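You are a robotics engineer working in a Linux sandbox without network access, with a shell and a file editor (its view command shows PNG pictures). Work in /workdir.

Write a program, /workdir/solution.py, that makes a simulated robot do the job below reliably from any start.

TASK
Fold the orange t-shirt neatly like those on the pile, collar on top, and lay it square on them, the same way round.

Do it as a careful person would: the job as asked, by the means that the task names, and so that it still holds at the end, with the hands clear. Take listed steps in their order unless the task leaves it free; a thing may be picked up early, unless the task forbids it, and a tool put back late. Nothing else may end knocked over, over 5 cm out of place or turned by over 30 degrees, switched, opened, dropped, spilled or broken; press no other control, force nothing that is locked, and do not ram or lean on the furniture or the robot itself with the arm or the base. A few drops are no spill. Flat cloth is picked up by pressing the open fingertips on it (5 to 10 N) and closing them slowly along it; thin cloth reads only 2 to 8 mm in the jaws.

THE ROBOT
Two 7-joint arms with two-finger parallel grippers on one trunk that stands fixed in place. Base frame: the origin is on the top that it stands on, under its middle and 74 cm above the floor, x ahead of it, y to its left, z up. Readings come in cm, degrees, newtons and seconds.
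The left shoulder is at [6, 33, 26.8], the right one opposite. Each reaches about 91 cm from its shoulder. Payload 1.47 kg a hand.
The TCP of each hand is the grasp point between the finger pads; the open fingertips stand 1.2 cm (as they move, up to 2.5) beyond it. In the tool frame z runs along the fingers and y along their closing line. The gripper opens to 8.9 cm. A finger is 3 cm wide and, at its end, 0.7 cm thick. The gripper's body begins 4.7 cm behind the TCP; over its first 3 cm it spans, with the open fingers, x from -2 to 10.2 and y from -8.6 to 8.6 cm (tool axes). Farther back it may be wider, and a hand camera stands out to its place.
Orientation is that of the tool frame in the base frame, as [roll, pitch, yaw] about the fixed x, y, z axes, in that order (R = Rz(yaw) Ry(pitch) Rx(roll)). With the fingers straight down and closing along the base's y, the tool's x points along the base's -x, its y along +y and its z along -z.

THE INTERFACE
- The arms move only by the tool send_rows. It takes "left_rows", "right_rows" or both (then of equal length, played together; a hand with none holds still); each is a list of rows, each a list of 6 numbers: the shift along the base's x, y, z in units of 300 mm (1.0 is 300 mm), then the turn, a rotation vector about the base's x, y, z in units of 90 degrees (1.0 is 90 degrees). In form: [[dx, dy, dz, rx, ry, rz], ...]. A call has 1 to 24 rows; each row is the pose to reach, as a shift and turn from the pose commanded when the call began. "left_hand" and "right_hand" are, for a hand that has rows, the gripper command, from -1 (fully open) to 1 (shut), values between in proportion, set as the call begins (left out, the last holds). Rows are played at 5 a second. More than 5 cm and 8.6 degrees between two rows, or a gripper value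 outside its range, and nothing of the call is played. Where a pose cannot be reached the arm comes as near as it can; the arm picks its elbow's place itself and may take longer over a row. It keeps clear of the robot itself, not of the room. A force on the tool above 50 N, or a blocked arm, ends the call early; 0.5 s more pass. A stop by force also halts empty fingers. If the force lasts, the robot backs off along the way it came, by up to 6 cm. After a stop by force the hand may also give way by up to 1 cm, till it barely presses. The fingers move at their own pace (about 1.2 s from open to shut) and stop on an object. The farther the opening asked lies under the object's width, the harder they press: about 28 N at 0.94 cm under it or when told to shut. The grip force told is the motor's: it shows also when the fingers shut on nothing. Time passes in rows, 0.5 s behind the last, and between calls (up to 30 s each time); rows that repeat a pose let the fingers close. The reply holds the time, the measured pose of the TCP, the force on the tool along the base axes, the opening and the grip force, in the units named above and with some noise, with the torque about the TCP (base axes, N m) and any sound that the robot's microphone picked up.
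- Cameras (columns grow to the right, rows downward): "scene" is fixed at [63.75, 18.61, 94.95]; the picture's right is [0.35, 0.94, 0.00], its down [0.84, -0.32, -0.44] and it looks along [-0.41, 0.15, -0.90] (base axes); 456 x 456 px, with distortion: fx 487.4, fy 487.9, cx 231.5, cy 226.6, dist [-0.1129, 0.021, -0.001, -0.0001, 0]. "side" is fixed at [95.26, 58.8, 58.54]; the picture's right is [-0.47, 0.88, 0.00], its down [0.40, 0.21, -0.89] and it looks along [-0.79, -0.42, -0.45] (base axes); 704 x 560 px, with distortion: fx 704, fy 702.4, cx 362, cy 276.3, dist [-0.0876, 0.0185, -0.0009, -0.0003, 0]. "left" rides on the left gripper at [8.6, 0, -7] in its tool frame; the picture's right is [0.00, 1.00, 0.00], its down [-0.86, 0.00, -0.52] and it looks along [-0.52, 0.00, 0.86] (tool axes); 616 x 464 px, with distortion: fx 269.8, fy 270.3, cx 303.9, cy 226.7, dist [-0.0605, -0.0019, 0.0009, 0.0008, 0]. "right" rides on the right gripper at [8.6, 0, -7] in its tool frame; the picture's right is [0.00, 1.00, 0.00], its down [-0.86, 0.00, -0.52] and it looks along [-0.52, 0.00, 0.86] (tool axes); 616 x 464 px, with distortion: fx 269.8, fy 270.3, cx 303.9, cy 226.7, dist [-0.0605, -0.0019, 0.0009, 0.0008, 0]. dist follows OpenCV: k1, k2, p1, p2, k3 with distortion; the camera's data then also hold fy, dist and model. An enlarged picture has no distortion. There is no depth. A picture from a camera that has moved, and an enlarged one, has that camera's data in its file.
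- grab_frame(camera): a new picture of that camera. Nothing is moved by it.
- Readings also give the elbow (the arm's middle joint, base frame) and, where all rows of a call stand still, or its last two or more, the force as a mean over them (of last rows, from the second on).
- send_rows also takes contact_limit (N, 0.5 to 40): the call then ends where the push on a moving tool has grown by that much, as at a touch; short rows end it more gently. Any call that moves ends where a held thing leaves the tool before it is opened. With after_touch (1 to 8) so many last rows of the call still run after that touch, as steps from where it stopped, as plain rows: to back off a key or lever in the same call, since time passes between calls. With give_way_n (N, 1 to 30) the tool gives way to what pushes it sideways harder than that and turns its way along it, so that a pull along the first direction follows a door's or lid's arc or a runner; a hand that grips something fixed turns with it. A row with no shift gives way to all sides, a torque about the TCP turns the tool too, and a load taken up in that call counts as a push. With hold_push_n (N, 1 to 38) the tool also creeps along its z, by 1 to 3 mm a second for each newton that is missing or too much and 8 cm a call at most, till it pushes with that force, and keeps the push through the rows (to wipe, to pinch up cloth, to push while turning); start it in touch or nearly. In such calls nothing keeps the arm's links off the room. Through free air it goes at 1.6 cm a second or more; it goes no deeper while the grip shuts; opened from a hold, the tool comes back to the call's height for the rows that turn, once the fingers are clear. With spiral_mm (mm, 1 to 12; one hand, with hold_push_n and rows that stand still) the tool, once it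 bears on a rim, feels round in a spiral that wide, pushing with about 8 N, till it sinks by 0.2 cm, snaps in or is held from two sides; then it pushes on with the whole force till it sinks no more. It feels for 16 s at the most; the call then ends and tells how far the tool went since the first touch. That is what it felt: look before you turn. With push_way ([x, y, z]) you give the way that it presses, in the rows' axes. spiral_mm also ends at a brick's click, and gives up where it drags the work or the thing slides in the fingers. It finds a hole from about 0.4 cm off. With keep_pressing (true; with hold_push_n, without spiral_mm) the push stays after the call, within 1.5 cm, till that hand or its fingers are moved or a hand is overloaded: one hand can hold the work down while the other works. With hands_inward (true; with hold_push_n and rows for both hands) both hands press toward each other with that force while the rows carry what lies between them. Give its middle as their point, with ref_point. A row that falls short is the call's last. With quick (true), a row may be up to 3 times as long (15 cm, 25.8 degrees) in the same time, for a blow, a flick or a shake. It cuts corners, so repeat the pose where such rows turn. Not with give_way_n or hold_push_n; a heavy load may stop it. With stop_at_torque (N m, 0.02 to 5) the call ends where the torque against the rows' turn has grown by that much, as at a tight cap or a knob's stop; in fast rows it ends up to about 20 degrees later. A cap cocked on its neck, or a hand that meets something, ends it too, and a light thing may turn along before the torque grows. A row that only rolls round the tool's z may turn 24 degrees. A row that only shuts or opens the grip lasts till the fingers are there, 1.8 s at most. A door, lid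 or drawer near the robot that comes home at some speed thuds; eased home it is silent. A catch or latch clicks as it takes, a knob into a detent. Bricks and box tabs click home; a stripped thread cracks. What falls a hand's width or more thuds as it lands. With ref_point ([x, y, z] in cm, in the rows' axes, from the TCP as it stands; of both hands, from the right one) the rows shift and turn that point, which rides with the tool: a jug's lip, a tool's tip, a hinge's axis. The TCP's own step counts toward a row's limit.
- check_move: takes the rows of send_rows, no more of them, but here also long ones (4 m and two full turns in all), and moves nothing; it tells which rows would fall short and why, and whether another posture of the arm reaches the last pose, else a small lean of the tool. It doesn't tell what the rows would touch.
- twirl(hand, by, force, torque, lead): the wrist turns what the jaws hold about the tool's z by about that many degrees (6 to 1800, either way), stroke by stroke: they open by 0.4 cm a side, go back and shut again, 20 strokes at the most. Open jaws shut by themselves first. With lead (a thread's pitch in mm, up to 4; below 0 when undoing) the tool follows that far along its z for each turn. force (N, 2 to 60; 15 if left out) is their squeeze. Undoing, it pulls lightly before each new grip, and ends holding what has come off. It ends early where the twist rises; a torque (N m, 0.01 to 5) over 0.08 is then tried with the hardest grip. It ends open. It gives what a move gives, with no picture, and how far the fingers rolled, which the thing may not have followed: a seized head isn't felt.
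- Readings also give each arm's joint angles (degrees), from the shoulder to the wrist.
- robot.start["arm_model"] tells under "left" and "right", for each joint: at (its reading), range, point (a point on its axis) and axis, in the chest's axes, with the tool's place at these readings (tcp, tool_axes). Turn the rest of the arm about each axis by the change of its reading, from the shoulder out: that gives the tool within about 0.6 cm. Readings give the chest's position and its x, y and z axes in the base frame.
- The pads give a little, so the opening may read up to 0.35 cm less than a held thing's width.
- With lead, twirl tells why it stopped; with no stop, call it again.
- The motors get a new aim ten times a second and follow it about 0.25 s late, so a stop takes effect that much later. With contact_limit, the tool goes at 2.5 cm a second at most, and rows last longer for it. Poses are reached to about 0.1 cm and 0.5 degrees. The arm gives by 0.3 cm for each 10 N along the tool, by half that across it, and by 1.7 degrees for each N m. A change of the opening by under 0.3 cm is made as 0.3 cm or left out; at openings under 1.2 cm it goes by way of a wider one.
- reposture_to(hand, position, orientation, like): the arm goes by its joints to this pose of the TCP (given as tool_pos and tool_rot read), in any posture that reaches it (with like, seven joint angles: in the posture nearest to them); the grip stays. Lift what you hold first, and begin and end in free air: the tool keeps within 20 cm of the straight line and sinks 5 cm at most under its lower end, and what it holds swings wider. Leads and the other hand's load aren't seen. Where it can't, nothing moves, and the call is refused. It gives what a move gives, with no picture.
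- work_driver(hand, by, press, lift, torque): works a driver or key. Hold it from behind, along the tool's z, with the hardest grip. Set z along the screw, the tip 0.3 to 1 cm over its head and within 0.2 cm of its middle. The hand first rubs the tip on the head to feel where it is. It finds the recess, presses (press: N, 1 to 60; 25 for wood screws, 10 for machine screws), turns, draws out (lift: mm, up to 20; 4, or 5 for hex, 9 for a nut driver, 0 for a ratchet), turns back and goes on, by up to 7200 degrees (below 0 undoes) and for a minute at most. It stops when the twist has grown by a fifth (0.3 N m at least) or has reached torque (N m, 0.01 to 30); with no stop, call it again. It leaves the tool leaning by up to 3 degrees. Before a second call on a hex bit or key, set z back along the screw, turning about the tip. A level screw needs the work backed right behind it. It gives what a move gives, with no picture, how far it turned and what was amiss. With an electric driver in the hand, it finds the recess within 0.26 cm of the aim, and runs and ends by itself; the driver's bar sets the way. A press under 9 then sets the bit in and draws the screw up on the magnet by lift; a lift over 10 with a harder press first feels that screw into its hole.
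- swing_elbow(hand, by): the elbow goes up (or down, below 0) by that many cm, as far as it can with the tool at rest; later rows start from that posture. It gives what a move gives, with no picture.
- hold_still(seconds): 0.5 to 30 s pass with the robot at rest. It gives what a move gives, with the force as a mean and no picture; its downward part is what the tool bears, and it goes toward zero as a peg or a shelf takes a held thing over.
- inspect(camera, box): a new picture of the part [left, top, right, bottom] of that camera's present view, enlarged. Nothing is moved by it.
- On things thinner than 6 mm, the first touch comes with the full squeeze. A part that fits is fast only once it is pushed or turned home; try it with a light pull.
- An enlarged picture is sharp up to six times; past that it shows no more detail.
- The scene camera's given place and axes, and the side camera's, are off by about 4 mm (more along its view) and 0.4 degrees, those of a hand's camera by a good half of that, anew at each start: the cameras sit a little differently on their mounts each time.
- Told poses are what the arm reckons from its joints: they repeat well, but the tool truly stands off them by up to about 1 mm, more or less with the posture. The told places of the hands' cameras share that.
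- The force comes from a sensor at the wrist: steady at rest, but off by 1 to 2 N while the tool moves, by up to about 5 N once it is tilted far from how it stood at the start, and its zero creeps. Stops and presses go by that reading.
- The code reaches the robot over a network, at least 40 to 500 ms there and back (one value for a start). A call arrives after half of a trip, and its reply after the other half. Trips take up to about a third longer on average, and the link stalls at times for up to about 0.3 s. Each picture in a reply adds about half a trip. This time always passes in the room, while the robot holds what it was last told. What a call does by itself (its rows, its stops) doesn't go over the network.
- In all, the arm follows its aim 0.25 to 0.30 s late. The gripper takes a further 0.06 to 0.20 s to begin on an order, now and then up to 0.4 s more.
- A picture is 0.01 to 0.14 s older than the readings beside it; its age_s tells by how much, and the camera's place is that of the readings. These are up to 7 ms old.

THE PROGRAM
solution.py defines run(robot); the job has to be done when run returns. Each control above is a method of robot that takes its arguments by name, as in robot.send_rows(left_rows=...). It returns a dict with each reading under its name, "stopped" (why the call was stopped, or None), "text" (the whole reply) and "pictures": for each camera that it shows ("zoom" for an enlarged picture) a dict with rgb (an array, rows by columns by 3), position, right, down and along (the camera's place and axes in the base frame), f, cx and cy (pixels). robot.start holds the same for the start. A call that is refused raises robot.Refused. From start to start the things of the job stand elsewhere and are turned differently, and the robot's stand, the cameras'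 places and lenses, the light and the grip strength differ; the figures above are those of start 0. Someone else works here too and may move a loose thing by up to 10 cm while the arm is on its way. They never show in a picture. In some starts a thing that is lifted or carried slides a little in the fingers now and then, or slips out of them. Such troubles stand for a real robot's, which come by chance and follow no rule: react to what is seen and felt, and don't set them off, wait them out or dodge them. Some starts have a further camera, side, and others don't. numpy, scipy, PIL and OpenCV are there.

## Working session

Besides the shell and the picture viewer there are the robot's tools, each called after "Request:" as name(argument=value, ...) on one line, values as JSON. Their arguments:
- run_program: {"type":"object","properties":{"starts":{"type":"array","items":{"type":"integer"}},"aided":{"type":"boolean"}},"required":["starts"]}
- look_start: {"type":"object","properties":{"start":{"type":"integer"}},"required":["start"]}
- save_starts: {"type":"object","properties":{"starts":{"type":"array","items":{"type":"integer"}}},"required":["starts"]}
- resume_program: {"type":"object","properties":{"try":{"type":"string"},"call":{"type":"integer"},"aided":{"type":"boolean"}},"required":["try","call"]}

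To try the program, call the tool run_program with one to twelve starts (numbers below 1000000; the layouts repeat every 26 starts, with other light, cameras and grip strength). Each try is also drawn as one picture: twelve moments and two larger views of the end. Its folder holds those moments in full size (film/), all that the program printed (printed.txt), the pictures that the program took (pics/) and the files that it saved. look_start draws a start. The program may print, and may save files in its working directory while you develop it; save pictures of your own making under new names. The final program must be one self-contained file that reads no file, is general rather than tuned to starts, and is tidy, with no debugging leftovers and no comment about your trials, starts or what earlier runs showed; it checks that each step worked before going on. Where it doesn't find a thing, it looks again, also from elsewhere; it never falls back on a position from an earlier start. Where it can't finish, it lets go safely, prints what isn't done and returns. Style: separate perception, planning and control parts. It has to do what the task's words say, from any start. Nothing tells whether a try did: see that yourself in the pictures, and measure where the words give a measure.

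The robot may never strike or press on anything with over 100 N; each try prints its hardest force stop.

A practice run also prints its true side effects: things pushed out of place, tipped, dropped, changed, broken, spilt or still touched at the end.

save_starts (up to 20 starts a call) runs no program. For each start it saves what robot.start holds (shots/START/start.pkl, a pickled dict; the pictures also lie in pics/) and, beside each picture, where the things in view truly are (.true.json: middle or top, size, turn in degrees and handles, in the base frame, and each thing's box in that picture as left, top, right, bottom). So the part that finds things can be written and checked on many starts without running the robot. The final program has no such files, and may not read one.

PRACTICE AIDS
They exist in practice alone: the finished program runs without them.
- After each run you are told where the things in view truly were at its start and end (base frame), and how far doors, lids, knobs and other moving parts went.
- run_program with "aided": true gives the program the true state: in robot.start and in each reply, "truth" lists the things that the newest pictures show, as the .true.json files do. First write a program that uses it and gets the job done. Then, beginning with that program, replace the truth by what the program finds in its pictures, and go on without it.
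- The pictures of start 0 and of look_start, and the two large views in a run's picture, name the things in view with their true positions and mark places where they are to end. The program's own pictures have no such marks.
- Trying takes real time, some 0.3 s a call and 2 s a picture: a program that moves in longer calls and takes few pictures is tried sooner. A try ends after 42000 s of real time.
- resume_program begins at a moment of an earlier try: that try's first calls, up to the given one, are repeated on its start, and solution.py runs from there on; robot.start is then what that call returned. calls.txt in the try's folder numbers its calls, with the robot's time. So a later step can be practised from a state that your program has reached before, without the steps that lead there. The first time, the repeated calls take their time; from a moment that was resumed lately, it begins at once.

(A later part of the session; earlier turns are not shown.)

```bash
cd /workdir; cat src/e_job.py
```

```text
# ------------------------------------------------------------------------------------------------- the job

PARKED = vec(41, 0)
PAT_HEIGHT = PILE_HEIGHT + 0.6  # any lower, cloth under the fingertips drags the pile's top shirt along
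PAT_OVERSHOOT = 2.0
PUSH_PLACES = (2.1, 0.35), (3.6, 0.7)  # how far from the pile and how high over the bench the fingers come down

# Where the shirt is gripped, and how far apart such grips are when the cloth between them is straight.
HEM_INSET, SHOULDER_OUTSET, STRIP_INSET = 10.8, 7.2, 5.7
SLEEVE_TO_SLEEVE, SLEEVE_TO_HEM, SHOULDER_TO_HEM = 60.0, 56.2, 62.3

# The right hand takes the strip leaning as it must over the pile, so that it does not twist the cloth on the way.
# Its pinch is thus unlike the left hand's, which the trims make up for.
STRIP_LEAN, STRIP_STRETCH, LAYING_PITCH = 42.0, 1.6, 22.0
PINCH_YAW_TRIM, LAYING_YAW_TRIM, LAYING_SIDE_TRIM = -0.6, 2.0, -0.45


class Job:
    def __init__(self, robot):
        self.hands = Hands(robot)
        self.left, self.right = (self.hands.arms[hand] for hand in HANDS)
        self.pile = self.home = None
        self.undone = ["the shirt is not folded on the pile"]

    def do(self):
        heap = self.fetch_pile()
        sleeve_yaw = self.take_sleeves(heap)
        hem_yaw = self.spread_hem(sleeve_yaw)
        self.spread_shoulder(hem_yaw, sleeve_yaw)
        self.tuck_sides()
        self.lay_on_pile(self.take_strip())
        self.return_pile(self.square_up())

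    def let_go(self):
        """Lower what is held over the bench, open both hands and lift them clear."""
        hands = self.hands
        holding = {hand: hands.aim[hand] for hand in HANDS if hands.holds(hand)}
        with suppress(Trouble):
            if holding:
                back = min(0, 30 - max(pose[0] for pose in holding.values()))
                hands.move(({hand: shifted(pose, back, 0, min(0, 14 - pose[2])) for hand, pose in holding.items()}, 4))
        with suppress(Trouble):
            hands.release(HANDS, opening=OPEN)
        with suppress(Trouble):
            hands.move(({hand: shifted(pose, z=max(0, 28 - pose[2])) for hand, pose in hands.aim.items()}, 8))

    # Looking and gripping

    def find(self, hand, finder, views):
        """Apply a finder to the hand's picture, looking again from the other views while it fails."""
        for view in views:
            with suppress(Trouble):
                return finder(self.hands.look(hand))
            self.hands.move(({hand: view}, 10))
        return finder(self.hands.look(hand))

    def find_nearby(self, hand, finder):
        """The same, with other views a little beside and above the present one."""
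        aim = self.hands.aim[hand]
        return self.find(hand, finder, [shifted(aim, 3, -3, 4), shifted(aim, 2, 3, -3)])

    def survey(self, finder, v):
        """Apply a finder to a view from high above the bench, then to views from around that place along it."""
        self.hands.move(({"left": self.left.view(vec(11, 60), 58, 8), "right": self.right.pose(PARKED, 36, 100)}, 12))
        return self.find("left", finder, [self.left.view(vec(u, v + offset), 55, 8)
                                          for u, offset in ((20, 0), (21, 8), (19, -5))])

    def pinch(self, hand, grip, opening, thickness=0.2):
        """Pinch the shirt; tells whether the hand holds it."""
        arm = self.hands.arms[hand]
        yaw = arm.grip_yaw(grip)
        height = self.pile.under_fingers(grip.point, yaw, opening) + thickness
        self.hands.pinch(hand, arm.touching(grip.point, height, yaw, opening), opening)
        return self.hands.holds(hand)

    def take(self, hand, finder, least=0.0):
        """Find a grip and pinch it, if possible `least` thick; tells the yaw that points its ridge along the bench."""
        view = self.hands.aim[hand]
        for opening, wanted in ((5, least), (6, least), (7, 0)):
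            grip = self.find_nearby(hand, finder)
            if self.pinch(hand, grip, opening) and self.hands.opening(hand) >= wanted:
                return 90 + wrap(self.hands.aim[hand][3] - grip.ridge)
            self.hands.release([hand], ({hand: view}, 10))
        raise Trouble("the cloth could not be pinched")

    # The pile

    def push_pile(self, distance, turn):
        """Push one of the pile's long sides with the left hand's open fingers, if they get down beside it."""
        hands, side, pile = self.hands, -np.sign(distance), self.pile
        along = float(np.clip(300 * np.radians(turn) / distance, -9.5, 9.5))

        def beside(moved, gap, z):
            point = moved.point(along, side * (moved.width / 2 + FINGER_WIDTH / 2 + gap))
            pose = self.left.touching(point, z, moved.yaw + 90, OPEN, 16 if side < 0 else 0)
            return {"left": self.left.kept_above(self.left.kept_out(pose), z, OPEN)}

        for gap, height in PUSH_PLACES:
            hands.move((beside(pile, gap, 14), 12), (beside(pile, gap, PILE_HEIGHT + 1), 5), openings={"left": OPEN})
            if not hands.feel(beside(pile, gap, height)):
                arc = [pushed(pile, distance * share, turn * share) for share in (0, 0.25, 0.5, 0.75, 1)]
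                self.pile = arc[-1]
                hands.move(*[(beside(moved, 0, height), 2.2) for moved in arc], (beside(self.pile, gap, height), 3))
                break
        hands.move((beside(self.pile, gap, 14), 8))

    def fetch_pile(self):
        """Slide the pile to where both hands reach it, with the heap's sleeve out of its way; tells the heap."""
        self.pile = self.home = self.survey(find_pile, 70)
        heap = self.survey(find_heap, 30)
        for _ in range(4):
            if well_placed(self.pile, self.right, slack=1.7):
                return heap
            push = plan_fetch(self.pile, self.right)
            if pushed(self.pile, *push).clearance(heap.tip) < 1.5:
                heap = self.lay_sleeve_aside(heap)
            self.push_pile(*push)
            self.pile = self.survey(lambda picture: track_pile(picture, self.pile), 62)
        raise Trouble("the pile could not be brought within reach")

    def return_pile(self, fit):
        """Slide the pile back to where it was, following it by the shirt that covers it with this fit."""
        for _ in range(4):
            distance, turn = plan_return(self.pile, self.home)
            if abs(distance) < 2.5:
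                return
            self.push_pile(distance, turn)
            collar, fold, near, far = self.look_at_fit().overhangs - fit.overhangs
            self.pile = replace(self.pile, centre=self.pile.point((fold - collar) / 2, (far - near) / 2))
        raise Trouble("the pile does not slide back")

    def look_at_fit(self):
        self.hands.move(({"left": self.left.view(self.pile.centre, 50, self.pile.yaw + 90, 14),
                          "right": self.right.pose(PARKED, 36, 100)}, 12))
        return self.find_nearby("left", lambda picture: find_fit(picture, self.pile))

    def pat_side(self, side):
        """Pat a side in with the left hand's fingers, a little too far since cloth springs back."""
        opening, outside = 4.5, side.line + side.bulge + 1.5
        inside = (side.line + self.pile.width / 2) / 2 - PAT_OVERSHOOT

        def beside(station, out, z=PAT_HEIGHT):
            point = self.pile.point(station, side.sign * (out + FINGER_WIDTH / 2))
            pose = self.left.touching(point, z, self.pile.yaw + 90, opening)
            return {"left": self.left.kept_above(self.left.kept_out(pose), z, opening)}

        stations = pat_stations(side, opening)
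        pats = [leg for station in stations for leg in
                ((beside(station, outside), 5), (beside(station, inside), 1.2), 2, (beside(station, outside), 2))]
        self.hands.move((beside(stations[0], outside, 14), 12), *pats, (beside(stations[-1], outside, 14), 8),
                        openings={"left": opening})

    def square_up(self):
        """Check how the folded shirt lies and pat in what sticks out; tells its fit."""
        self.undone = ["the shirt is not patted square"]
        fit = self.look_at_fit()
        for _ in range(4):
            sides = untidy_sides(fit)
            if not sides:
                break
            for side in sides:
                self.pat_side(side)
            fit = self.look_at_fit()
        self.undone = flaws(fit)
        return fit

    # Spreading and folding

    def take_loose_sleeve(self, heap):
        """Pinch the heap's loose sleeve with the left hand, after a second look from close by; tells the heap."""
        def finder(picture):
            return find_loose_sleeve(picture, heap.side)

        for opening in (6, 6, 7, 7):
            sighted = self.survey(finder, 30)
            self.hands.move(({"left": self.left.pose(sighted.point, 25, sighted.ridge)}, 12))
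            grip = self.find_nearby("left", finder)
            if np.linalg.norm(grip.point - sighted.point) < 2.5 and self.pinch("left", grip, opening, 0.45):
                return replace(heap, middle=heap.middle + grip.point + SLEEVE_INSET * heading(grip.ridge) - heap.tip)
            self.hands.release(["left"])
        raise Trouble("the sleeve could not be pinched")

    def lay_sleeve_aside(self, heap):
        """Draw the loose sleeve out toward the bench's front edge and leave it there."""
        heap = self.take_loose_sleeve(heap)
        place = heap.middle + 23 * heading(-7)
        self.hands.move(({"left": self.left.pose(place, 6, -10)}, 3), ({"left": self.left.pose(place, 3.5, -10)}, 3))
        self.hands.release(["left"], (self.hands.raised(["left"], 18), 10))
        return Heap(heap.middle, place + SLEEVE_INSET * heading(-10), -40)

    def lift_sleeve(self, aloft):
        """Hoist the held sleeve well away from the pile, so that the shirt cannot catch on it, and then to `aloft`."""
        hands, start = self.hands, self.hands.aim["left"]
        along, across = self.pile.local(start)
        away = self.pile.point(along, min(across, -self.pile.width / 2 - 16))
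        hands.move((hands.raised(["left"], 8), 7), ({"left": self.left.pose(away, 22, start[3])}, 7),
                   ({"left": self.left.pose(away, 43, start[3])}, 7), ({"left": self.left.pose(aloft, 52, 70)}, 7))

    def take_sleeves(self, heap):
        """Lift one sleeve with the left hand, then take the other, which trails, with the right."""
        hands, middle = self.hands, self.take_loose_sleeve(heap).middle
        self.lift_sleeve(vec(min(middle[0] + 15, 26), middle[1] + 23))
        hands.move(({"right": self.right.view(vec(max(middle[0] + 2, 9), middle[1] - 4), 42, 100)}, 12))
        return self.take("right", find_trailing_sleeve)

    def spread_hem(self, sleeve_yaw):
        """Hang the shirt from its sleeves, lay it down hem first, and move the left hand to the hem."""
        hands = self.hands

        def both(back, z):
            near = vec(32, 21) - back * heading(15)
            return {"left": self.left.pose(near + SLEEVE_TO_SLEEVE * heading(105), z, 105),
                    "right": self.right.pose(near, z, sleeve_yaw + 15, (min(0, 12 - back), 0))}

        hands.move((hands.raised(["right"], 20), 7), (both(0, 60), 7), 4, (both(4, 55), 4), (both(26, 36), 5),
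                   (both(29, 14), 5))
        hands.release(["left"], ({"left": self.left.view(vec(24, 38), 40, 0)}, 12), opening=6.0)
        return self.take("left", lambda picture: find_hem(picture, HEM_INSET), least=TWO_LAYERS)

    def spread_shoulder(self, hem_yaw, sleeve_yaw):
        """Hang the shirt from hem and sleeve, lay it down, and move the right hand to the shoulder."""
        hands, cuff = self.hands, vec(35, 15)

        def both(u, z, slack=0.0):
            return {"left": self.left.pose(vec(u, cuff[1] + SLEEVE_TO_HEM - slack), z + 3, hem_yaw),
                    "right": self.right.pose(vec(u, cuff[1]), z, sleeve_yaw + 85, (min(0, u - 18) * 1.3, 0))}

        clear = {"left": shifted(hands.aim["left"], -3, 6, 17),
                 "right": self.right.pose(vec(8, 13), 30, sleeve_yaw + 25)}
        hands.move((clear, 7), (both(12, 58, slack=3.2), 7), (both(12, 58), 2), 4, (both(5, 40), 6),
                   (both(9, 27), 4.5), (both(cuff[0], 4), 4))
        hands.release(["right"], ({"right": self.right.view(vec(17, 22), 38, 100)}, 12))
        self.take("right", lambda picture: find_shoulder(picture, SHOULDER_OUTSET, cuff))

    def tuck_sides(self):
        """Hang the shirt from one side fold; lower it backward, then forward, so that both sides lie under."""
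        hands, reversal = self.hands, self.pile.width + 1.0
        rise = 0.45 * self.pile.surface(vec(15, 70))

        def both(u, z, taper=0.0, slack=0.0):
            lean, shoulder = min(0, u - 26) * 1.3, vec(u, 9.5)
            hem = shoulder + vec(-taper, SHOULDER_TO_HEM - slack)
            return {"left": self.left.pose(hem, max(z + rise, self.pile.under_fingers(hem, 90, 4.5) + 3.2), 90),
                    "right": self.right.pose(shoulder + vec(lean / 60, 0), z, 90, (lean, 0))}

        hands.move((hands.raised(HANDS, 12), 4), (both(22, 28, slack=2.3), 6), (both(26, 56.5), 7), 5,
                   (both(24, reversal + 19.5), 4), (both(4.5, reversal), 4))
        hands.move((both(19.5, reversal - 15, taper=0.5), 4), (both(reversal + 2, 3.3, taper=1.0), 3.5))
        hands.release(HANDS, ({"left": self.left.view(vec(20, 54), 50, 90),
                               "right": self.right.view(vec(20, 27), 48, 90)}, 12), opening=4.5)

    def take_strip(self):
        """Pinch all layers of the strip near both ends of its cross fold; tells that fold."""
        hands = self.hands
        fold = self.find_nearby("right", lambda picture: find_cross_fold(picture, self.pile.length + 0.2))
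        if abs(fold.width - self.pile.width) > 6:
            raise Trouble("the sides are not tucked under")
        yaw, reach = fold.yaw + 90 + PINCH_YAW_TRIM, fold.width / 2 - STRIP_INSET

        def touching(hand, across, lean):
            point = fold.middle + (across + lean / 25) * heading(yaw)
            return hands.arms[hand].touching(point, self.pile.under_fingers(point, yaw, OPEN) + 0.45, yaw, OPEN, lean)

        poses = {"left": touching("left", reach, 0), "right": touching("right", -reach, STRIP_LEAN)}
        approach = [({"left": shifted(poses["left"], 0, 8, 22), "right": shifted(poses["right"], 0, -8, 22)}, 12)]
        for least in (FOUR_LAYERS, 0.85 * FOUR_LAYERS, TWO_LAYERS):
            hands.pinch_layers(poses, approach)
            poses, approach = {hand: pose for hand, pose in poses.items() if hands.opening(hand) < least}, ()
            if not poses:
                return fold
            hands.undo_pinch(poses)
        raise Trouble("the strip could not be pinched")

    def lay_on_pile(self, fold):
        """Lift the strip till it hangs double, and lower it onto the pile collar first."""
        hands, along = self.hands, heading(fold.yaw)
        left, right = (hands.aim[hand][:2] for hand in HANDS)
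        middle, span = (left + right) / 2, np.linalg.norm(left - right) + STRIP_STRETCH
        shift = (middle - fold.middle) @ left_of(along) + LAYING_SIDE_TRIM

        def both(point, z, yaw):
            across = heading(yaw + 90)
            return {"left": self.left.pose(point + across * span / 2, z, yaw + 90),
                    "right": self.right.pose(point - across * span / 2, z, yaw + 90, STRIP_LEAN * across)}

        def over(station, height, pitch=0.0):
            poses = both(self.pile.point(station, shift), PILE_HEIGHT + height, self.pile.yaw + LAYING_YAW_TRIM)
            return {hand: hands.arms[hand].tipped(poses[hand], -pitch * heading(self.pile.yaw)) for hand in HANDS}

        drop = self.pile.length + 0.2 - OPEN / 2 + fingertip_reach(0)
        start, end = -self.pile.length / 2 - 0.6, self.pile.length / 2 - 2.4
        high, turn = PILE_HEIGHT + drop + 2.5, self.pile.yaw - fold.yaw
        hands.move((both(middle - 4 * along, 15, fold.yaw), 4), (both(middle - 6 * along, 30, fold.yaw), 4),
                   (both(middle - 5 * along, high, fold.yaw), 4), 2)
        hands.move((both(vec(17, 47), high, fold.yaw + 0.25 * turn), 4),
                   (both(self.pile.point(start + 11, -4), high, fold.yaw + 0.75 * turn), 5),
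                   (over(start, drop + 2.5), 3.5), 3)
        with suppress(Trouble):
            self.pile = track_pile(hands.look("left"), self.pile)
        hands.move((over(start, drop + 2.5), 3), (over(start + 1, drop - 1), 2.5),
                   (over(start + drop - 19.5, 19, LAYING_PITCH / 3), 3.5), (over(end - 5, 8, LAYING_PITCH), 3.5),
                   (over(end, 4.5, LAYING_PITCH), 2.5))
        hands.release(HANDS, ({"right": shifted(hands.aim["right"], 0, -25, 22)}, 12), opening=4.0)


def run(robot):
    job = Job(robot)
    try:
        job.do()
    except Trouble as trouble:
        job.let_go()
        job.undone.append(str(trouble))
    if job.home and np.linalg.norm(job.pile.centre - job.home.centre) > 5:
        job.undone.append("the pile is not back in its place")
    print("Not done: " + "; ".join(job.undone) if job.undone else "The shirt lies folded on the pile.")
```

```bash
cd /workdir; cat src/c_planning.py src/d_control.py
```

```text
# ------------------------------------------------------------------------------------------------ planning
#
# A hand's pose is [u, v, z, yaw, lean toward u, lean toward v]. The place is that of the TCP and the yaw the
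# azimuth of the tool's x, both with the fingers down. The lean then tips the fingers that way by so many degrees,
# about the pinched cloth.

DOWN = vec(0, 0, -1)
CAMERA_OFFSET = vec(8.6, 0, -7)
HAND_LENGTH, WRIST_OFFSET, WRIST_REACH, MOST_LEAN = 24.7, 7.6, 62.0, 66.0
LEAST_RADIUS = (2, 16), (28, 37)  # heights of the TCP, and how far the flange keeps from the arm's base at them
FINGER_WIDTH, PINCH_DEPTH = 3.0, 1.0
TIGHTEST_ARC = 25.0
PINCH_ZONE = vec((9, 47), (24, 50))  # the far corners of the patch where the hem and the cross fold are pinched
MOST_MISFIT, MOST_BULGE = 2.5, 1.5  # the limits of a neat fold


def fingertip_reach(opening):
    """How far the fingertips stand beyond the TCP."""
    return 2.54 - 5.5 * (1 - np.sqrt(1 - ((opening - 1.7) / 11) ** 2))


def tilt(lean):
    return Rotation.from_rotvec([lean[1], -lean[0], 0], degrees=True).as_matrix()


def orientation(yaw, lean):
    x = at(heading(yaw), 0)
    return tilt(lean) @ np.stack([x, np.cross(DOWN, x), DOWN], 1)


@dataclass(frozen=True)
class Arm:
    """What one arm can reach, and the poses that suit it."""
    shoulder: np.ndarray

    def bearing(self, point):
        return azimuth(point[:2] - self.shoulder[:2])

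    def pose(self, point, z, yaw, lean=(0, 0)):
        """A pose whose yaw is counted within half a turn of the arm's bearing, as its last joint needs."""
        bearing = self.bearing(point)
        return np.r_[point[:2], z, bearing + wrap(yaw - bearing), lean]

    def pose_of(self, position, axes):
        """The pose that gives the tool this position and these axes."""
        lean = unit(axes[:2, 2]) * np.degrees(np.arccos(np.clip(-axes[2, 2], -1, 1)))
        upright = tilt(-lean) @ axes[:, 0]
        place = position + PINCH_DEPTH * (axes[:, 2] - DOWN)
        return self.pose(place, place[2], azimuth(upright), lean)

    def grip_yaw(self, grip):
        """Of the two yaws that raise this ridge, the one with the camera away from the arm."""
        bearing = self.bearing(grip.point)
        return bearing + (grip.ridge - bearing + 90) % 180 - 90

    def view(self, point, z, yaw, lean=17):
        """The pose that holds the camera at height z over the point, looking nearly straight down."""
        axes = orientation(yaw, lean * heading(yaw))
        return self.pose_of(at(point, z) - axes @ CAMERA_OFFSET, axes)

    def touching(self, point, z, yaw, opening, lean=0):
        """The pose in which the open fingertips, leaning toward the camera's side, stand at height z."""
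        axes = orientation(yaw, lean * heading(yaw))
        tips = at(point, z + FINGER_WIDTH / 2 * abs(axes[2, 0]))
        return self.pose_of(tips - fingertip_reach(opening) * axes[:, 2], axes)

    def kept_above(self, pose, z, opening):
        """The pose, raised where leaning for reach would dip a corner of the open fingertips under height z."""
        position, axes = self.frame(pose)
        corner = vec(FINGER_WIDTH, opening, 0) / 2 * -np.sign(axes[2]) + vec(0, 0, fingertip_reach(opening))
        return shifted(pose, z=max(0.0, z - position[2] - axes[2] @ corner))

    def kept_out(self, pose):
        """The pose, leaning toward the arm's base where the wrist would else come near it.

        A raised wrist near the base folds the elbow back toward the wall behind the bench.
        """
        outward = heading(self.bearing(pose))
        lack = np.interp(pose[2], *LEAST_RADIUS) - np.linalg.norm(pose[:2] - self.shoulder[:2])
        excess = pose[4:] @ outward + np.degrees(np.arcsin(np.clip(lack / HAND_LENGTH, -1, 0.7)))
        return np.r_[pose[:4], pose[4:] - max(0.0, excess) * outward]

    def needed_lean(self, pose):
        """The least further lean away from the shoulder that brings the pose within reach."""
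        outward = heading(self.bearing(pose))

        def reaches(degrees):
            fingers = orientation(pose[3], pose[4:] + degrees * outward)[:, 2]
            flange = pose[:3] + PINCH_DEPTH * DOWN - (HAND_LENGTH + PINCH_DEPTH) * fingers - self.shoulder
            axial = flange @ fingers
            return np.hypot(axial, np.linalg.norm(flange - axial * fingers) - WRIST_OFFSET) <= WRIST_REACH

        low, high = 0.0, 0.0 if reaches(0) else max(0.0, MOST_LEAN - pose[4:] @ outward)
        while high - low > 0.3:
            middle = (low + high) / 2
            low, high = (low, middle) if reaches(middle) else (middle, high)
        return high * outward

    def tipped(self, pose, lean):
        """The pose with a further lean, turned about the pinched cloth."""
        axes = tilt(lean) @ self.frame(pose)[1]
        return self.pose_of(pose[:3] - PINCH_DEPTH * (axes[:, 2] - DOWN), axes)

    def frame(self, pose):
        """The tool's position and axes for a pose."""
        axes = orientation(pose[3], pose[4:] + self.needed_lean(pose))
        return pose[:3] - PINCH_DEPTH * (axes[:, 2] - DOWN), axes


def shifted(pose, u=0.0, v=0.0, z=0.0):
    return pose + vec(u, v, z, 0, 0, 0)


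def pushed(pile, distance, turn):
    """The pile after a push of that distance across it, along an arc that turns it by `turn`."""
    chord = distance * np.sinc(turn / 360) * heading(pile.yaw + 90 + turn / 2)
    return replace(pile, centre=pile.centre + chord, yaw=pile.yaw + turn)


def well_placed(pile, right_arm, slack=0.0):
    """Whether the pile is clear of the pinches, yet the right hand gets along it without leaning far."""
    ends = (-pile.length / 2, pile.length + PILE_HEIGHT + 1, 50), (pile.length / 2 - 2, PILE_HEIGHT + 4.5, 34)
    reached = all(np.linalg.norm(right_arm.needed_lean(right_arm.pose(pile.point(along, -pile.width / 4), z, 90)))
                  <= limit + 3 * slack for along, z, limit in ends)
    return reached and pile.local(PINCH_ZONE)[1].max() < slack - pile.width / 2


def plan_fetch(pile, right_arm):
    """The smallest push, as distance and turn, after which the pile is well placed."""
    pushes = [(distance, turn) for distance in range(-25, 17) for turn in range(-15, 31, 3)
              if abs(np.radians(turn)) * TIGHTEST_ARC <= abs(distance)]
    for distance, turn in sorted(pushes, key=lambda push: abs(push[0]) + 0.08 * abs(push[1])):
        if well_placed(pushed(pile, distance, turn), right_arm):
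            return distance, turn
    raise Trouble("the pile lies out of reach")


def plan_return(pile, home):
    """The push that takes the pile back toward where it was; the pile turns a third farther than the fingers."""
    turn = 0.75 * wrap(home.yaw - pile.yaw)
    distance = (home.centre - pile.centre) @ heading(pile.yaw + 90 + turn / 2)
    limit = np.degrees(abs(distance) / TIGHTEST_ARC)
    return distance, float(np.clip(turn, -limit, limit))


def untidy_sides(fit):
    """The sides that come near a limit of neatness; where the width does, the side that stands out more."""
    overhangs = fit.overhangs[2:]
    wide = overhangs.sum() > 0.65 * MOST_MISFIT
    return [side for side, overhang in zip(fit.sides, overhangs)
            if side.bulge > 0.9 * MOST_BULGE or overhang > 0.75 * MOST_MISFIT or wide and overhang == overhangs.max()]


def pat_stations(side, opening):
    """Where along the pile the hand pats: twice about the bulge and, if that misses it, with a finger right on it."""
    stations = list(np.clip(side.station, -8, 8) + vec(3.5, -3.5))
    aimed = side.station - np.sign(side.station) * opening / 2
    if min(abs(aimed - station) for station in stations) > 1.3:
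        stations.append(aimed)
    return sorted(stations, reverse=True)


def flaws(fit):
    """What keeps the shirt from lying neatly, in words."""
    size = np.abs(fit.overhangs.reshape(2, 2).sum(1)).max()
    measures = ((np.abs(fit.overhangs).max(), MOST_MISFIT, "the shirt is {:.1f} cm off an edge of the pile"),
                (size, MOST_MISFIT, "the shirt is {:.1f} cm off the size of the others"),
                (max(side.bulge for side in fit.sides), MOST_BULGE, "a side of the shirt bulges by {:.1f} cm"),
                (fit.collar, MOST_MISFIT, "the collar is {:.1f} cm off the middle"))
    return [text.format(value) for value, limit, text in measures if value > limit]


# ------------------------------------------------------------------------------------------------- control

OPEN = 8.9
ONE_LAYER, TWO_LAYERS, FOUR_LAYERS = 0.12, 0.28, 0.52  # the least that a ridge of so much cloth reads in the jaws
GIVE = 0.03  # cm by which the arm yields to a newton
MOST_ROWS, ROW_TURN, MOST_BREAKS = 24, 22.0, 3


class Hands:
    """Moves both hands through poses in bench axes and keeps the newest readings."""

    def __init__(self, robot):
        self.robot = robot
        self.readings = dict(robot.start)
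        chest, models = np.asarray(robot.start["chest position"]), robot.start["arm_model"]
        self.arms = {hand: Arm(BENCH_AXES.T @ (chest + models[hand]["point"][1])) for hand in HANDS}
        self.yaw_per_joint = {hand: -np.dot(models[hand]["axis"][-1], models[hand]["tool_axes"][2]) for hand in HANDS}
        self.aim = {hand: self.measured(hand) for hand in HANDS}

    def measured(self, hand):
        """The hand's pose, with the yaw counted the way round that its last joint is wound."""
        axes = Rotation.from_euler("xyz", self.readings[hand + "_tool_rot"], degrees=True).as_matrix()
        pose = self.arms[hand].pose_of(BENCH_AXES.T @ self.readings[hand + "_tool_pos"], BENCH_AXES.T @ axes)
        wound = self.arms[hand].bearing(pose) + self.yaw_per_joint[hand] * self.readings[hand + "_joint angles"][-1]
        return np.r_[pose[:3], wound + wrap(pose[3] - wound), pose[4:]]

    def force(self, hand):
        return BENCH_AXES.T @ self.readings[hand + "_contact_force"]

    def opening(self, hand):
        return self.readings[hand + "_grip_width"]

    def look(self, camera):
        reply = self.robot.grab_frame(camera=camera)
        self.readings.update(reply)
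        return reply["pictures"][camera]

    def move(self, *legs, openings=None, **options):
        """Play legs in turn. A leg is (poses by hand, cm a row), or a number of rows at rest.

        Where a row falls short, as when the arms come close, the move goes on from there toward the next one.
        """
        openings = openings or {}
        hands = [hand for hand in HANDS
                 if hand in openings or any(hand in leg[0] for leg in legs if not isinstance(leg, int))]
        holding = [hand for hand in HANDS if self.holds(hand) and hand not in openings]
        grips = {hand + "_hand": float(1 - 2 * width / OPEN) for hand, width in openings.items()}
        rows, breaks = self._rows(hands, legs), 0
        while rows:
            steps = self._steps(hands, rows)
            count = len(steps[hands[0] + "_rows"])
            stop = self._send(**steps, **grips, **(options or {"quick": True}))
            misses = [max(np.linalg.norm((self.measured(hand) - row[hand])[:3]) for hand in hands)
                      for row in rows[:count]]
            if stop or misses[-1] > 2.5:
                self.aim.update({hand: self.measured(hand) for hand in hands})
                breaks += 1
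                if breaks > MOST_BREAKS or stop and "left the tool" not in stop:
                    raise Stopped(f"a move ended early ({stop or 'out of reach'})")
                rows = self._rows(hands, [(row, 7) for row in rows[int(np.argmin(misses)) + 1:] or rows[-1:]])
            else:
                self.aim.update(rows[count - 1])
                rows = rows[count:]
            if not all(map(self.holds, holding)):
                raise Trouble("the shirt slipped from the fingers")

    def _steps(self, hands, rows):
        """As many of the rows as one call takes, in that call's terms."""
        starts = {hand: self.arms[hand].frame(self.aim[hand]) for hand in hands}
        steps = {hand: [self._step(starts[hand], self.arms[hand].frame(row[hand])) for row in rows[:MOST_ROWS]]
                 for hand in hands}
        turns = np.max([np.linalg.norm(np.array(steps[hand])[:, 3:], axis=1) for hand in hands], 0)
        count = int(np.argmax(np.r_[turns, 2] > 1.7))
        return {hand + "_rows": [step.tolist() for step in steps[hand][:count]] for hand in hands}

    def _rows(self, hands, legs):
        rows = [{hand: self.aim[hand] for hand in hands}]
        for leg in legs:
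            last = rows[-1]
            if isinstance(leg, int):
                rows += [last] * leg
                continue
            change = {hand: leg[0].get(hand, last[hand]) - last[hand] for hand in hands}
            count = max(max(np.linalg.norm(d[:3]) / leg[1], np.linalg.norm(d[3:]) / ROW_TURN) for d in change.values())
            count = max(1, int(np.ceil(count - 0.05)))
            for k in range(1, count + 1):
                rows += self._halved(rows[-1], {hand: last[hand] + change[hand] * k / count for hand in hands})
        return rows[1:]

    def _halved(self, before, after):
        """The row `after`, preceded by more where leaning for reach would turn a hand too fast."""
        turns = [self._step(self.arms[hand].frame(before[hand]), self.arms[hand].frame(after[hand]))[3:]
                 for hand in after]
        apart = max(np.linalg.norm(after[hand] - before[hand]) for hand in after)
        if max(map(np.linalg.norm, turns)) * 90 < 25 or apart < 0.1:
            return [after]
        middle = {hand: (before[hand] + after[hand]) / 2 for hand in after}
        return self._halved(before, middle) + self._halved(middle, after)

    @staticmethod
    def _step(start, end):
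        turn = Rotation.from_matrix(end[1] @ start[1].T).as_rotvec(degrees=True)
        return np.r_[BENCH_AXES @ (end[0] - start[0]) / 30, BENCH_AXES @ turn / 90]

    def _send(self, **arguments):
        """One call; tells why it stopped, if it did."""
        try:
            reply = self.robot.send_rows(**arguments)
        except self.robot.Refused as refusal:
            return f"refused: {refusal}"
        self.readings.update(reply)
        return reply["stopped"] or ""

    def raised(self, hands, by):
        return {hand: shifted(self.aim[hand], z=by) for hand in hands}

    def feel(self, poses):
        """Move slowly to the poses; tells whether something was in the way."""
        try:
            self.move((poses, 1), contact_limit=10)
        except Stopped:
            return True
        return False

    def press(self, poses, opening, newtons, approach=()):
        """Set the open fingertips down on cloth; in these poses they just touch it."""
        def above(gap):
            return {hand: shifted(pose, z=gap) for hand, pose in poses.items()}

        unloaded = {hand: self.force(hand)[2] for hand in poses}
        self.move(*approach, (above(7), 12), (above(1.5), 6), (above(-GIVE * newtons), 2),
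                  openings=dict.fromkeys(poses, opening))
        before, firm = dict.fromkeys(poses, -np.inf), set()

        def descent(hand, push):
            """Long steps while the cloth yields; short ones once the hand has been pressed too hard."""
            if hand in firm:
                return 0.7 * GIVE * (newtons - push)
            return 0.45 if push < max(1, before[hand] + 1) else 1.2 * GIVE * (newtons - push)

        for _ in range(12):
            pushes = {hand: self.force(hand)[2] - unloaded[hand] for hand in poses}
            amiss = {hand: push for hand, push in pushes.items() if not -2.5 < push - newtons < 4}
            if not amiss:
                return
            firm.update(hand for hand, push in amiss.items() if push > newtons)
            self.move(({hand: shifted(self.aim[hand], z=-descent(hand, push)) for hand, push in amiss.items()}, 2))
            before = pushes
        raise Trouble("the fingertips found nothing firm to press on")

    def pinch(self, hand, pose, opening):
        """Raise a ridge of single cloth, easing upward as the closing fingers grow longer."""
        self.press({hand: pose}, opening, 6.5)
        rises = [0.3 * (fingertip_reach(max(1.7, opening - 1.5 * k)) - fingertip_reach(opening))
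                 for k in range(1, int(opening / 1.5) + 3)]
        self.move(*[(self.raised([hand], rise), 2) for rise in rises], (self.raised([hand], 3), 3), openings={hand: 0})

    def pinch_layers(self, poses, approach=(), newtons=8.0):
        """Raise a tall ridge of all the layers, under a steady push."""
        self.press(poses, OPEN, newtons, approach)
        self.move(3, openings=dict.fromkeys(poses, 0), hold_push_n=newtons, push_way=DOWN.tolist())
        self.aim.update({hand: shifted(self.measured(hand), z=-GIVE * newtons) for hand in poses})
        self.move((self.raised(poses, 3), 3), openings=dict.fromkeys(poses, 0))

    def undo_pinch(self, hands, newtons=8.0):
        """Set such a ridge down again and smooth it out with the opening fingers."""
        self.move((self.raised(hands, -3), 3))
        self.move(8, openings=dict.fromkeys(hands, OPEN), hold_push_n=newtons, push_way=DOWN.tolist())
        self.aim.update({hand: self.measured(hand) for hand in hands})

    def holds(self, hand):
        return ONE_LAYER < self.opening(hand) < 1.5

    def release(self, hands, *then, opening=5.0):
        """Open the hands and draw them back along their fingers."""
        back = {hand: shifted(self.aim[hand], *-8 * self.arms[hand].frame(self.aim[hand])[1][:, 2]) for hand in hands}
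        self.move(3, (back, 8), *then, openings=dict.fromkeys(hands, opening))
```

```bash
cd /workdir; cat src/b_perception.py
```

```text
# ---------------------------------------------------------------------------------------------- perception

MAP_CORNER, MAP_SIZE, MAP_CELL = vec(-36, -20), vec(84, 135), 0.25
PILE_HEIGHT, PILE_EDGE_HEIGHT = 3.9, 3.0
SLEEVE_INSET = 3.4


@dataclass(frozen=True)
class Pile:
    """The pile's top shirt. Its yaw is the azimuth from the collar to the folded end."""
    centre: np.ndarray
    yaw: float
    width: float
    length: float

    def point(self, along, across):
        return self.centre + heading(self.yaw) * along + heading(self.yaw + 90) * across

    def local(self, points):
        offsets = np.asarray(points)[..., :2] - self.centre
        return offsets @ heading(self.yaw), offsets @ heading(self.yaw + 90)

    def clearance(self, point):
        """How far the point lies outside the pile."""
        along, across = self.local(point)
        return max(abs(along) - self.length / 2, abs(across) - self.width / 2)

    def surface(self, point):
        """Height of whatever cloth would lie on at this point."""
        return PILE_HEIGHT * float(np.clip(1.5 - self.clearance(point), 0, 1))

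    def under_fingers(self, point, yaw, opening):
        """The highest such surface under the fingertips of an open hand."""
        return max(self.surface(point + x * heading(yaw) + y * heading(yaw + 90))
                   for x in (-1.2, 1.2) for y in (-opening / 2, opening / 2))


@dataclass(frozen=True)
class Heap:
    """The crumpled shirt, with the tip of a loose sleeve and the azimuth in which that tip lies farthest out."""
    middle: np.ndarray
    tip: np.ndarray
    side: float


@dataclass(frozen=True)
class Grip:
    """A place to pinch, and the azimuth of the ridge that the fingers are to raise there."""
    point: np.ndarray
    ridge: float


@dataclass(frozen=True)
class Line:
    point: np.ndarray
    direction: np.ndarray
    scatter: float

    @staticmethod
    def through(points):
        """Robust fit, directed from the first point to the last."""
        fit = cv2.fitLine(points.astype(np.float32), cv2.DIST_HUBER, 0.3, 0.01, 0.01).ravel().astype(float)
        direction = fit[:2] * (1 if fit[:2] @ (points[-1] - points[0]) >= 0 else -1)
        return Line(fit[2:], direction, float(np.std((points - fit[2:]) @ left_of(direction))))

    def nearest(self, point):
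        return self.point + self.direction * ((point - self.point) @ self.direction)


def project(picture, points):
    """Pixel positions of points; those out of view fall outside the picture."""
    rays = points @ BENCH_AXES.T - np.asarray(picture["position"])
    depth = np.maximum(rays @ np.asarray(picture["along"]), 1e-3)
    x, y = rays @ np.asarray(picture["right"]) / depth, rays @ np.asarray(picture["down"]) / depth
    radius2 = x * x + y * y
    k1, k2, p1, p2, k3 = picture["dist"]
    gain = 1 + radius2 * (k1 + radius2 * (k2 + radius2 * k3))
    column = picture["f"] * (x * gain + 2 * p1 * x * y + p2 * (radius2 + 2 * x * x)) + picture["cx"]
    row = picture["fy"] * (y * gain + 2 * p2 * x * y + p1 * (radius2 + 2 * y * y)) + picture["cy"]
    return [np.where(radius2 < 3, value, -99).astype(np.float32) for value in (column, row)]


class TopView:
    """A picture mapped onto a level plane, its cells sorted by their colour relative to the bench's."""

    def __init__(self, picture, z):
        u, v = np.meshgrid(*[np.arange(0, size, MAP_CELL) + corner for size, corner in zip(MAP_SIZE, MAP_CORNER)],
                           indexing="ij")
        column, row = project(picture, np.stack([u, v, np.full_like(u, z)], -1))
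        rows, columns = picture["rgb"].shape[:2]
        seen = (column > 1) & (column < columns - 2) & (row > 1) & (row < rows - 2)
        if seen.mean() < 0.05:
            raise Trouble("the bench is not in view")
        smooth = cv2.GaussianBlur(picture["rgb"].astype(np.float32), (0, 0), 0.8)
        colours = cv2.remap(smooth, column, row, cv2.INTER_LINEAR) + 1
        brightest = seen & (colours[..., 1] >= np.percentile(colours[seen, 1], 90))
        red, green, blue = cv2.split(colours / np.median(colours[brightest], 0))
        warmth = np.log(red / blue)
        self.orange = seen & (warmth > 0.55) & (red > 1.15 * green) & (red > 0.135)
        self.blue = seen & (warmth < -0.3) & (blue > 0.16)
        self.bare = seen & ~self.orange & ~self.blue & (green > 0.33)

    def shirt(self):
        return Outline.of(self.orange, self.bare | self.blue, "orange shirt")

    def pile(self):
        return Outline.of(self.blue, self.bare, "pile")


@dataclass(frozen=True)
class Outline:
    """A counter-clockwise contour with a point every MAP_CELL; `real` marks where nothing hides the edge."""
    points: np.ndarray
    real: np.ndarray

    @staticmethod
    def of(mask, background, name):
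        square = np.ones((3, 3), np.uint8)
        mask = cv2.dilate(cv2.erode(mask.astype(np.uint8), square), square, iterations=2)
        contours = cv2.findContours(mask, cv2.RETR_EXTERNAL, cv2.CHAIN_APPROX_NONE)[0]
        largest = max(contours, key=cv2.contourArea, default=None)
        if largest is None or cv2.contourArea(largest) * MAP_CELL ** 2 < 60:
            raise Trouble(f"the {name} is not in view")
        cells = largest[:, 0, ::-1].astype(np.float32)
        if cv2.contourArea(cells, oriented=True) < 0:
            cells = cells[::-1]
        cells = np.mean([np.roll(cells, shift, 0) for shift in (-1, 0, 1)], 0)
        arc = np.r_[0, np.cumsum(np.linalg.norm(np.diff(cells, axis=0), axis=1))]
        cells = np.stack([np.interp(np.arange(0, arc[-1]), arc, cells[:, k]) for k in (0, 1)], 1)
        beside_background = cv2.dilate(background.astype(np.uint8), np.ones((7, 7), np.uint8))
        return Outline(cells * MAP_CELL + MAP_CORNER, beside_background[tuple(np.round(cells).astype(int).T)] > 0)

    def area(self):
        return cv2.contourArea(self.points.astype(np.float32))

    def extreme(self, direction, among=True):
        """Index of the point that lies farthest that way."""
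        if not (self.real & among).any():
            raise Trouble("a corner of the shirt is hidden")
        return int(np.argmax(np.where(self.real & among, self.points @ direction, -np.inf)))

    def last_corner(self, index, among):
        """Index of the last sharp corner within 6 cm past the index; without one, that index."""
        steps = np.roll(self.points, -4, 0) - self.points
        headings = np.degrees(np.arctan2(steps[:, 1], steps[:, 0]))
        turns = wrap(headings - np.roll(headings, 4))
        sharp = among & (turns > 32) & (turns >= np.maximum(np.roll(turns, 1), np.roll(turns, -1)))
        ahead = (index + np.arange(int(1 / MAP_CELL), int(6 / MAP_CELL))) % len(self.points)
        return int(np.r_[index, ahead[sharp[ahead]]][-1])

    def edge(self, index, start, stop):
        """Line through the stretch from `start` to `stop` cm past the index (before it, if negative)."""
        steps = np.linspace(start, stop, int(abs(stop - start) / MAP_CELL)) / MAP_CELL
        indices = (index + np.round(steps).astype(int)) % len(self.points)
        if self.real[indices].mean() < 0.7:
            raise Trouble("an edge of the shirt is hidden")
        return Line.through(self.points[indices[self.real[indices]]])

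    def box_yaw(self, near):
        """Azimuth of that side of the tightest box which runs nearest to `near`."""
        angle = cv2.minAreaRect(self.points.astype(np.float32))[2]
        return near + (angle - near + 45) % 90 - 45


def find_pile(picture):
    """The pile, from a picture that shows all of it."""
    outline = TopView(picture, PILE_EDGE_HEIGHT).pile()
    (u, v), sizes, angle = cv2.minAreaRect(outline.points.astype(np.float32))
    pile = Pile(vec(u, v), angle + (0 if sizes[0] > sizes[1] else 90), min(sizes), max(sizes))
    if outline.real.mean() < 0.85 or outline.area() < 0.85 * pile.width * pile.length or pile.width < 20:
        raise Trouble("the pile is not wholly in view")
    along, across = pile.local(outline.points)
    corners = np.abs(across) > pile.width / 2 - 3
    collar_ahead = along[corners].max() < -along[corners].min()
    return fit_pile(outline, replace(pile, yaw=wrap(pile.yaw + 180 * collar_ahead)), resize=True)


def track_pile(picture, pile):
    """The pile's present place, from a picture in which it may be partly hidden."""
    outline = TopView(picture, PILE_EDGE_HEIGHT).pile()
    guess = replace(pile, yaw=outline.box_yaw(pile.yaw))
    along, across = guess.local(outline.points)
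    return fit_pile(outline, replace(guess, centre=guess.point(along.max() - pile.length / 2,
                                                               across.min() + pile.width / 2)))


def fit_pile(outline, pile, resize=False):
    """Refine the pile by its two long sides and its folded end."""
    points = outline.points[outline.real]
    for band in (2.5, 1.5, 1.0):
        along, across = pile.local(points)
        sides = [(np.abs(across - sign * pile.width / 2) < band) & (np.abs(along) < pile.length / 2 - 4)
                 for sign in (-1, 1)]
        end = (np.abs(along - pile.length / 2) < band) & (np.abs(across) < pile.width / 2 - 2)
        sides = {sign: side for sign, side in zip((-1, 1), sides) if side.sum() * MAP_CELL > 10}
        if end.sum() * MAP_CELL < 8 or len(sides) < 1 + resize:
            raise Trouble("too little of the pile's edges shows")
        slopes = [np.polyfit(along[side], across[side], 1)[0] for side in sides.values()]
        slopes += [-np.polyfit(across[end], along[end], 1)[0]]
        weights = [side.sum() ** 2 for side in sides.values()] + [2 * end.sum() ** 2]
        pile = replace(pile, yaw=pile.yaw + np.degrees(np.average(slopes, weights=weights)))
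        along, across = pile.local(points)
        if resize:
            pile = replace(pile, width=np.median(across[sides[1]]) - np.median(across[sides[-1]]),
                           length=np.median(along[end]) - along.min())
        sideways = np.mean([np.median(across[side]) - sign * pile.width / 2 for sign, side in sides.items()])
        pile = replace(pile, centre=pile.point(np.median(along[end]) - pile.length / 2, sideways))
    return pile


def find_heap(picture):
    """The heap. Its loose sleeve is the lobe that stands out from its longest chord."""
    outline = TopView(picture, 1.5).shirt()
    if outline.real.mean() < 0.8:
        raise Trouble("the heap is not wholly in view")
    points = outline.points
    distances = np.linalg.norm(points[:, None] - points[None], axis=2)
    first, second = points[list(np.unravel_index(distances.argmax(), distances.shape))]
    heights = (points - first) @ left_of(unit(second - first))
    side = wrap(azimuth(second - first) + (90 if heights.max() > -heights.min() else -90) - 15)
    return Heap(points.mean(0), points[outline.extreme(heading(side))], side)


def find_loose_sleeve(picture, side):
    """A grip on the top edge of the sleeve whose tip lies farthest out on that side."""
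    outline = TopView(picture, 1.5).shirt()
    corner = outline.extreme(heading(side))
    top = outline.edge(corner, -1.5, -9)
    point = top.nearest(outline.points[corner]) + SLEEVE_INSET * top.direction - 0.2 * left_of(top.direction)
    return Grip(point, azimuth(-top.direction) + 5)


def find_trailing_sleeve(picture):
    """A grip on the top edge of the sleeve that stays on the bench while the other one is held up."""
    outline = TopView(picture, 0.5).shirt()
    corner = outline.extreme(heading(-135))
    cuff, top = outline.edge(corner, 1.5, 11), outline.edge(corner, -1.5, -8)
    angle = wrap(azimuth(top.direction) - azimuth(cuff.direction))
    if not 55 < angle < 130 or max(cuff.scatter, top.scatter) > 0.7:
        raise Trouble("no cuff lies at the shirt's near end")
    point = top.nearest(outline.points[corner]) + 5.3 * top.direction - 0.9 * left_of(top.direction)
    return Grip(point, azimuth(top.direction) - 8)


def find_hem(picture, inset):
    """A grip on the hem, `inset` from its corner nearest the bench's front edge."""
    outline = TopView(picture, 0.5).shirt()
    corner = outline.extreme(heading(-30))
    hem = outline.edge(corner, 2, 18)
    if abs(wrap(azimuth(hem.direction) - 105)) > 35 or hem.scatter > 0.8:
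        raise Trouble("the hem does not lie straight")
    point = hem.nearest(outline.points[corner]) + inset * hem.direction + 2.3 * left_of(hem.direction)
    return Grip(point, azimuth(hem.direction) - 90)


def find_shoulder(picture, outset, cuff):
    """A grip on the shoulder seam, `outset` from the collar, which is sought a sleeve's length behind the cuff.

    The collar's far tip may show behind its near one, so the corner nearest to the sleeve counts.
    """
    outline = TopView(picture, 0.5).shirt()
    about_collar = np.abs(cuff[0] - outline.points[:, 0] - 28) < 3.5
    corner = outline.last_corner(outline.extreme(heading(-115), about_collar), about_collar)
    seam = min((outline.edge(corner, start, start + 10) for start in (3, 6)), key=lambda line: line.scatter)
    if abs(azimuth(seam.direction)) > 35 or seam.scatter > 0.6:
        raise Trouble("the shoulder does not lie straight")
    point = seam.nearest(outline.points[corner]) + outset * seam.direction + 2.1 * left_of(seam.direction)
    return Grip(point, azimuth(seam.direction) + 77)


@dataclass(frozen=True)
class CrossFold:
    """Where the strip, the shirt with both sides tucked under, is to be folded across."""
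    middle: np.ndarray
    yaw: float
    width: float


def find_cross_fold(picture, distance):
    """The cross fold at that distance from the collar; its yaw is the azimuth from the collar to the hem."""
    outline = TopView(picture, 1.0).shirt()
    points, yaw = outline.points[outline.real], outline.box_yaw(90)
    for _ in range(2):
        along, across = points @ heading(yaw), points @ heading(yaw + 90)
        body = np.abs(along - along.min() - 28) < 18
        halves = across < across.mean(), across > across.mean()
        if min((body & half).sum() for half in halves) * MAP_CELL < 20:
            raise Trouble("the strip is not wholly in view")
        axis = yaw
        yaw += np.degrees(np.mean([np.polyfit(along[body & half], across[body & half], 1)[0] for half in halves]))
    station = np.mean([along[half].min() for half in halves]) + distance
    sides = [across[half & (np.abs(along - station) < 3)] for half in halves]
    if min(map(len, sides)) < 5:
        raise Trouble("an edge of the strip is hidden")
    front, back = map(np.median, sides)
    return CrossFold(heading(axis) * station + heading(axis + 90) * (front + back) / 2, yaw, back - front)


@dataclass(frozen=True)
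class Side:
    """A long side of the folded shirt. Distances count outward from the pile's middle line."""
    sign: int  # -1 for the near side, 1 for the far one
    line: float  # where its straight part runs
    bulge: float  # how far it stands out from that line at most
    station: float  # where along the pile it does so


@dataclass(frozen=True)
class Fit:
    """How the folded shirt lies on the pile, in the pile's own axes."""
    overhangs: np.ndarray  # past the pile's collar end, folded end, near side and far side
    sides: tuple
    collar: float  # how far the collar lies from the shirt's middle line


def find_fit(picture, pile):
    outline = TopView(picture, PILE_HEIGHT + 1.7).shirt()
    along, across = pile.local(outline.points)
    halves = {sign: (sign * across > 0) & (np.abs(along) < pile.length / 2 - 3.5) for sign in (-1, 1)}
    if outline.real.mean() < 0.85 or not all(half.any() for half in halves.values()):
        raise Trouble("the folded shirt is not wholly in view")

    def side(sign):
        out, stations = sign * across[halves[sign]], along[halves[sign]]
        line = np.percentile(out, 30)
        return Side(sign, line, out.max() - line, stations[out.argmax()])

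    reach = vec(-along.min(), along.max(), -across.min(), across.max())
    offsets, quarter = across - (across.min() + across.max()) / 2, pile.width / 4
    tips = [offsets[np.where(np.abs(offsets - half) < quarter - 1, along, np.inf).argmin()]
            for half in (-quarter, quarter)]
    return Fit(reach - np.repeat([pile.length, pile.width], 2) / 2, (side(-1), side(1)), abs(np.mean(tips)))
```

```bash
cd /workdir; ls runs/063_start166412; ls runs/063_start166412/pics | head -40; cat runs/063_start166412/calls.txt | cut -c1-200 | head -100; ls dev
```

```text
calls.txt
film
film.png
pics
printed.txt
solution.py
000_left.json
000_left.png
000_right.json
000_right.png
000_scene.json
000_scene.png
000_side.json
000_side.png
002_left.json
002_left.png
004_left.json
004_left.png
012_left.json
012_left.png
015_left.json
015_left.png
017_left.json
017_left.png
023_right.json
023_right.png
032_left.json
032_left.png
041_right.json
041_right.png
051_right.json
051_right.png
061_left.json
061_left.png
066_left.json
066_left.png
072_left.json
072_left.png
077_left.json
077_left.png
082_left.json
082_left.png
087_left.json
087_left.png
094_left.json
094_left.png
1 2.3 s send_rows
2 2.7 s grab_frame
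3 4.1 s send_rows
4 4.5 s grab_frame
5 7.2 s send_rows
6 9.8 s send_rows
7 12.9 s send_rows
8 14.2 s send_rows
9 16.2 s send_rows
10 16.6 s grab_frame
11 17.9 s send_rows
12 18.3 s grab_frame
13 20.5 s send_rows
14 20.9 s grab_frame
15 22.8 s send_rows
16 26.3 s send_rows
17 29.2 s send_rows
18 30.7 s send_rows
19 31.1 s grab_frame
20 33.3 s send_rows
21 36.4 s send_rows
22 42.3 s send_rows
23 43.9 s send_rows
24 47.4 s send_rows
25 47.8 s grab_frame
26 49.7 s send_rows
27 53.9 s send_rows
28 59.7 s send_rows
29 62.2 s send_rows
30 65.5 s send_rows
31 65.9 s grab_frame
32 67.9 s send_rows
33 71.8 s send_rows
34 77.6 s send_rows
35 78.9 s send_rows
36 82.6 s send_rows
37 86.5 s send_rows
38 86.9 s grab_frame
39 89.9 s send_rows
40 91.0 s send_rows
41 95.1 s send_rows
42 97.0 s send_rows
43 100.3 s send_rows
44 105.0 s send_rows
45 105.4 s grab_frame
46 110.3 s send_rows
47 113.4 s send_rows
48 115.7 s send_rows
49 116.1 s grab_frame
50 122.1 s send_rows
51 126.2 s send_rows
52 128.8 s send_rows
53 129.2 s grab_frame
54 135.2 s send_rows
55 138.5 s send_rows
56 140.4 s send_rows
57 140.8 s grab_frame
58 147.0 s send_rows
59 149.2 s send_rows
60 151.7 s send_rows
61 152.1 s grab_frame
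62 158.1 s send_rows
63 162.2 s send_rows
64 164.1 s send_rows
65 164.5 s grab_frame
66 167.4 s send_rows
67 170.1 s send_rows
68 173.2 s send_rows
69 174.5 s send_rows
70 176.2 s send_rows
71 176.6 s grab_frame
after.py
body1.py
body2.py
body3.py
body4.py
body5.py
body6.py
brief.py
build.py
build6.py
bulge.py
cat.py
cloth.py
col.py
dip.py
e1.py
e2.py
e3.py
e6.py
fin.py
fin2.py
fin3.py
fits.py
gap.py
geo.py
heap.pk
hems.py
hm.py
ikfit.py
jit.py
k1.py
kin.py
last.py
lay.py
layv.py
lib0.py
lib1.py
lrun.py
m.py
mkheap.py
mock0.py
mont.py
need.py
o1.py
open.py
ortho.py
pre.py
prof.py
prof2.py
pt.py
reach.py
regress.py
res.py
res2.py
rp.py
seq.py
sh.py
slide.py
sol_r24_final.py
sol_r30_final.py
sol_r33_final.py
sol_r36_final.py
sol_r37_final.py
sol_r54_final.py
sol_r59_final.py
sol_r6.py
sol_r63_final.py
sq.py
sq2.py
sq3.py
st0.py
stage.py
stg.py
strip.py
strip2.py
summ.py
t1.py
t2.py
t3.py
t4.py
test_clear.py
tiles.py
trail.py
turn.py
v1.py
v2.py
variants.py
wall.py
wall2.py
wall3.py
world.py
```

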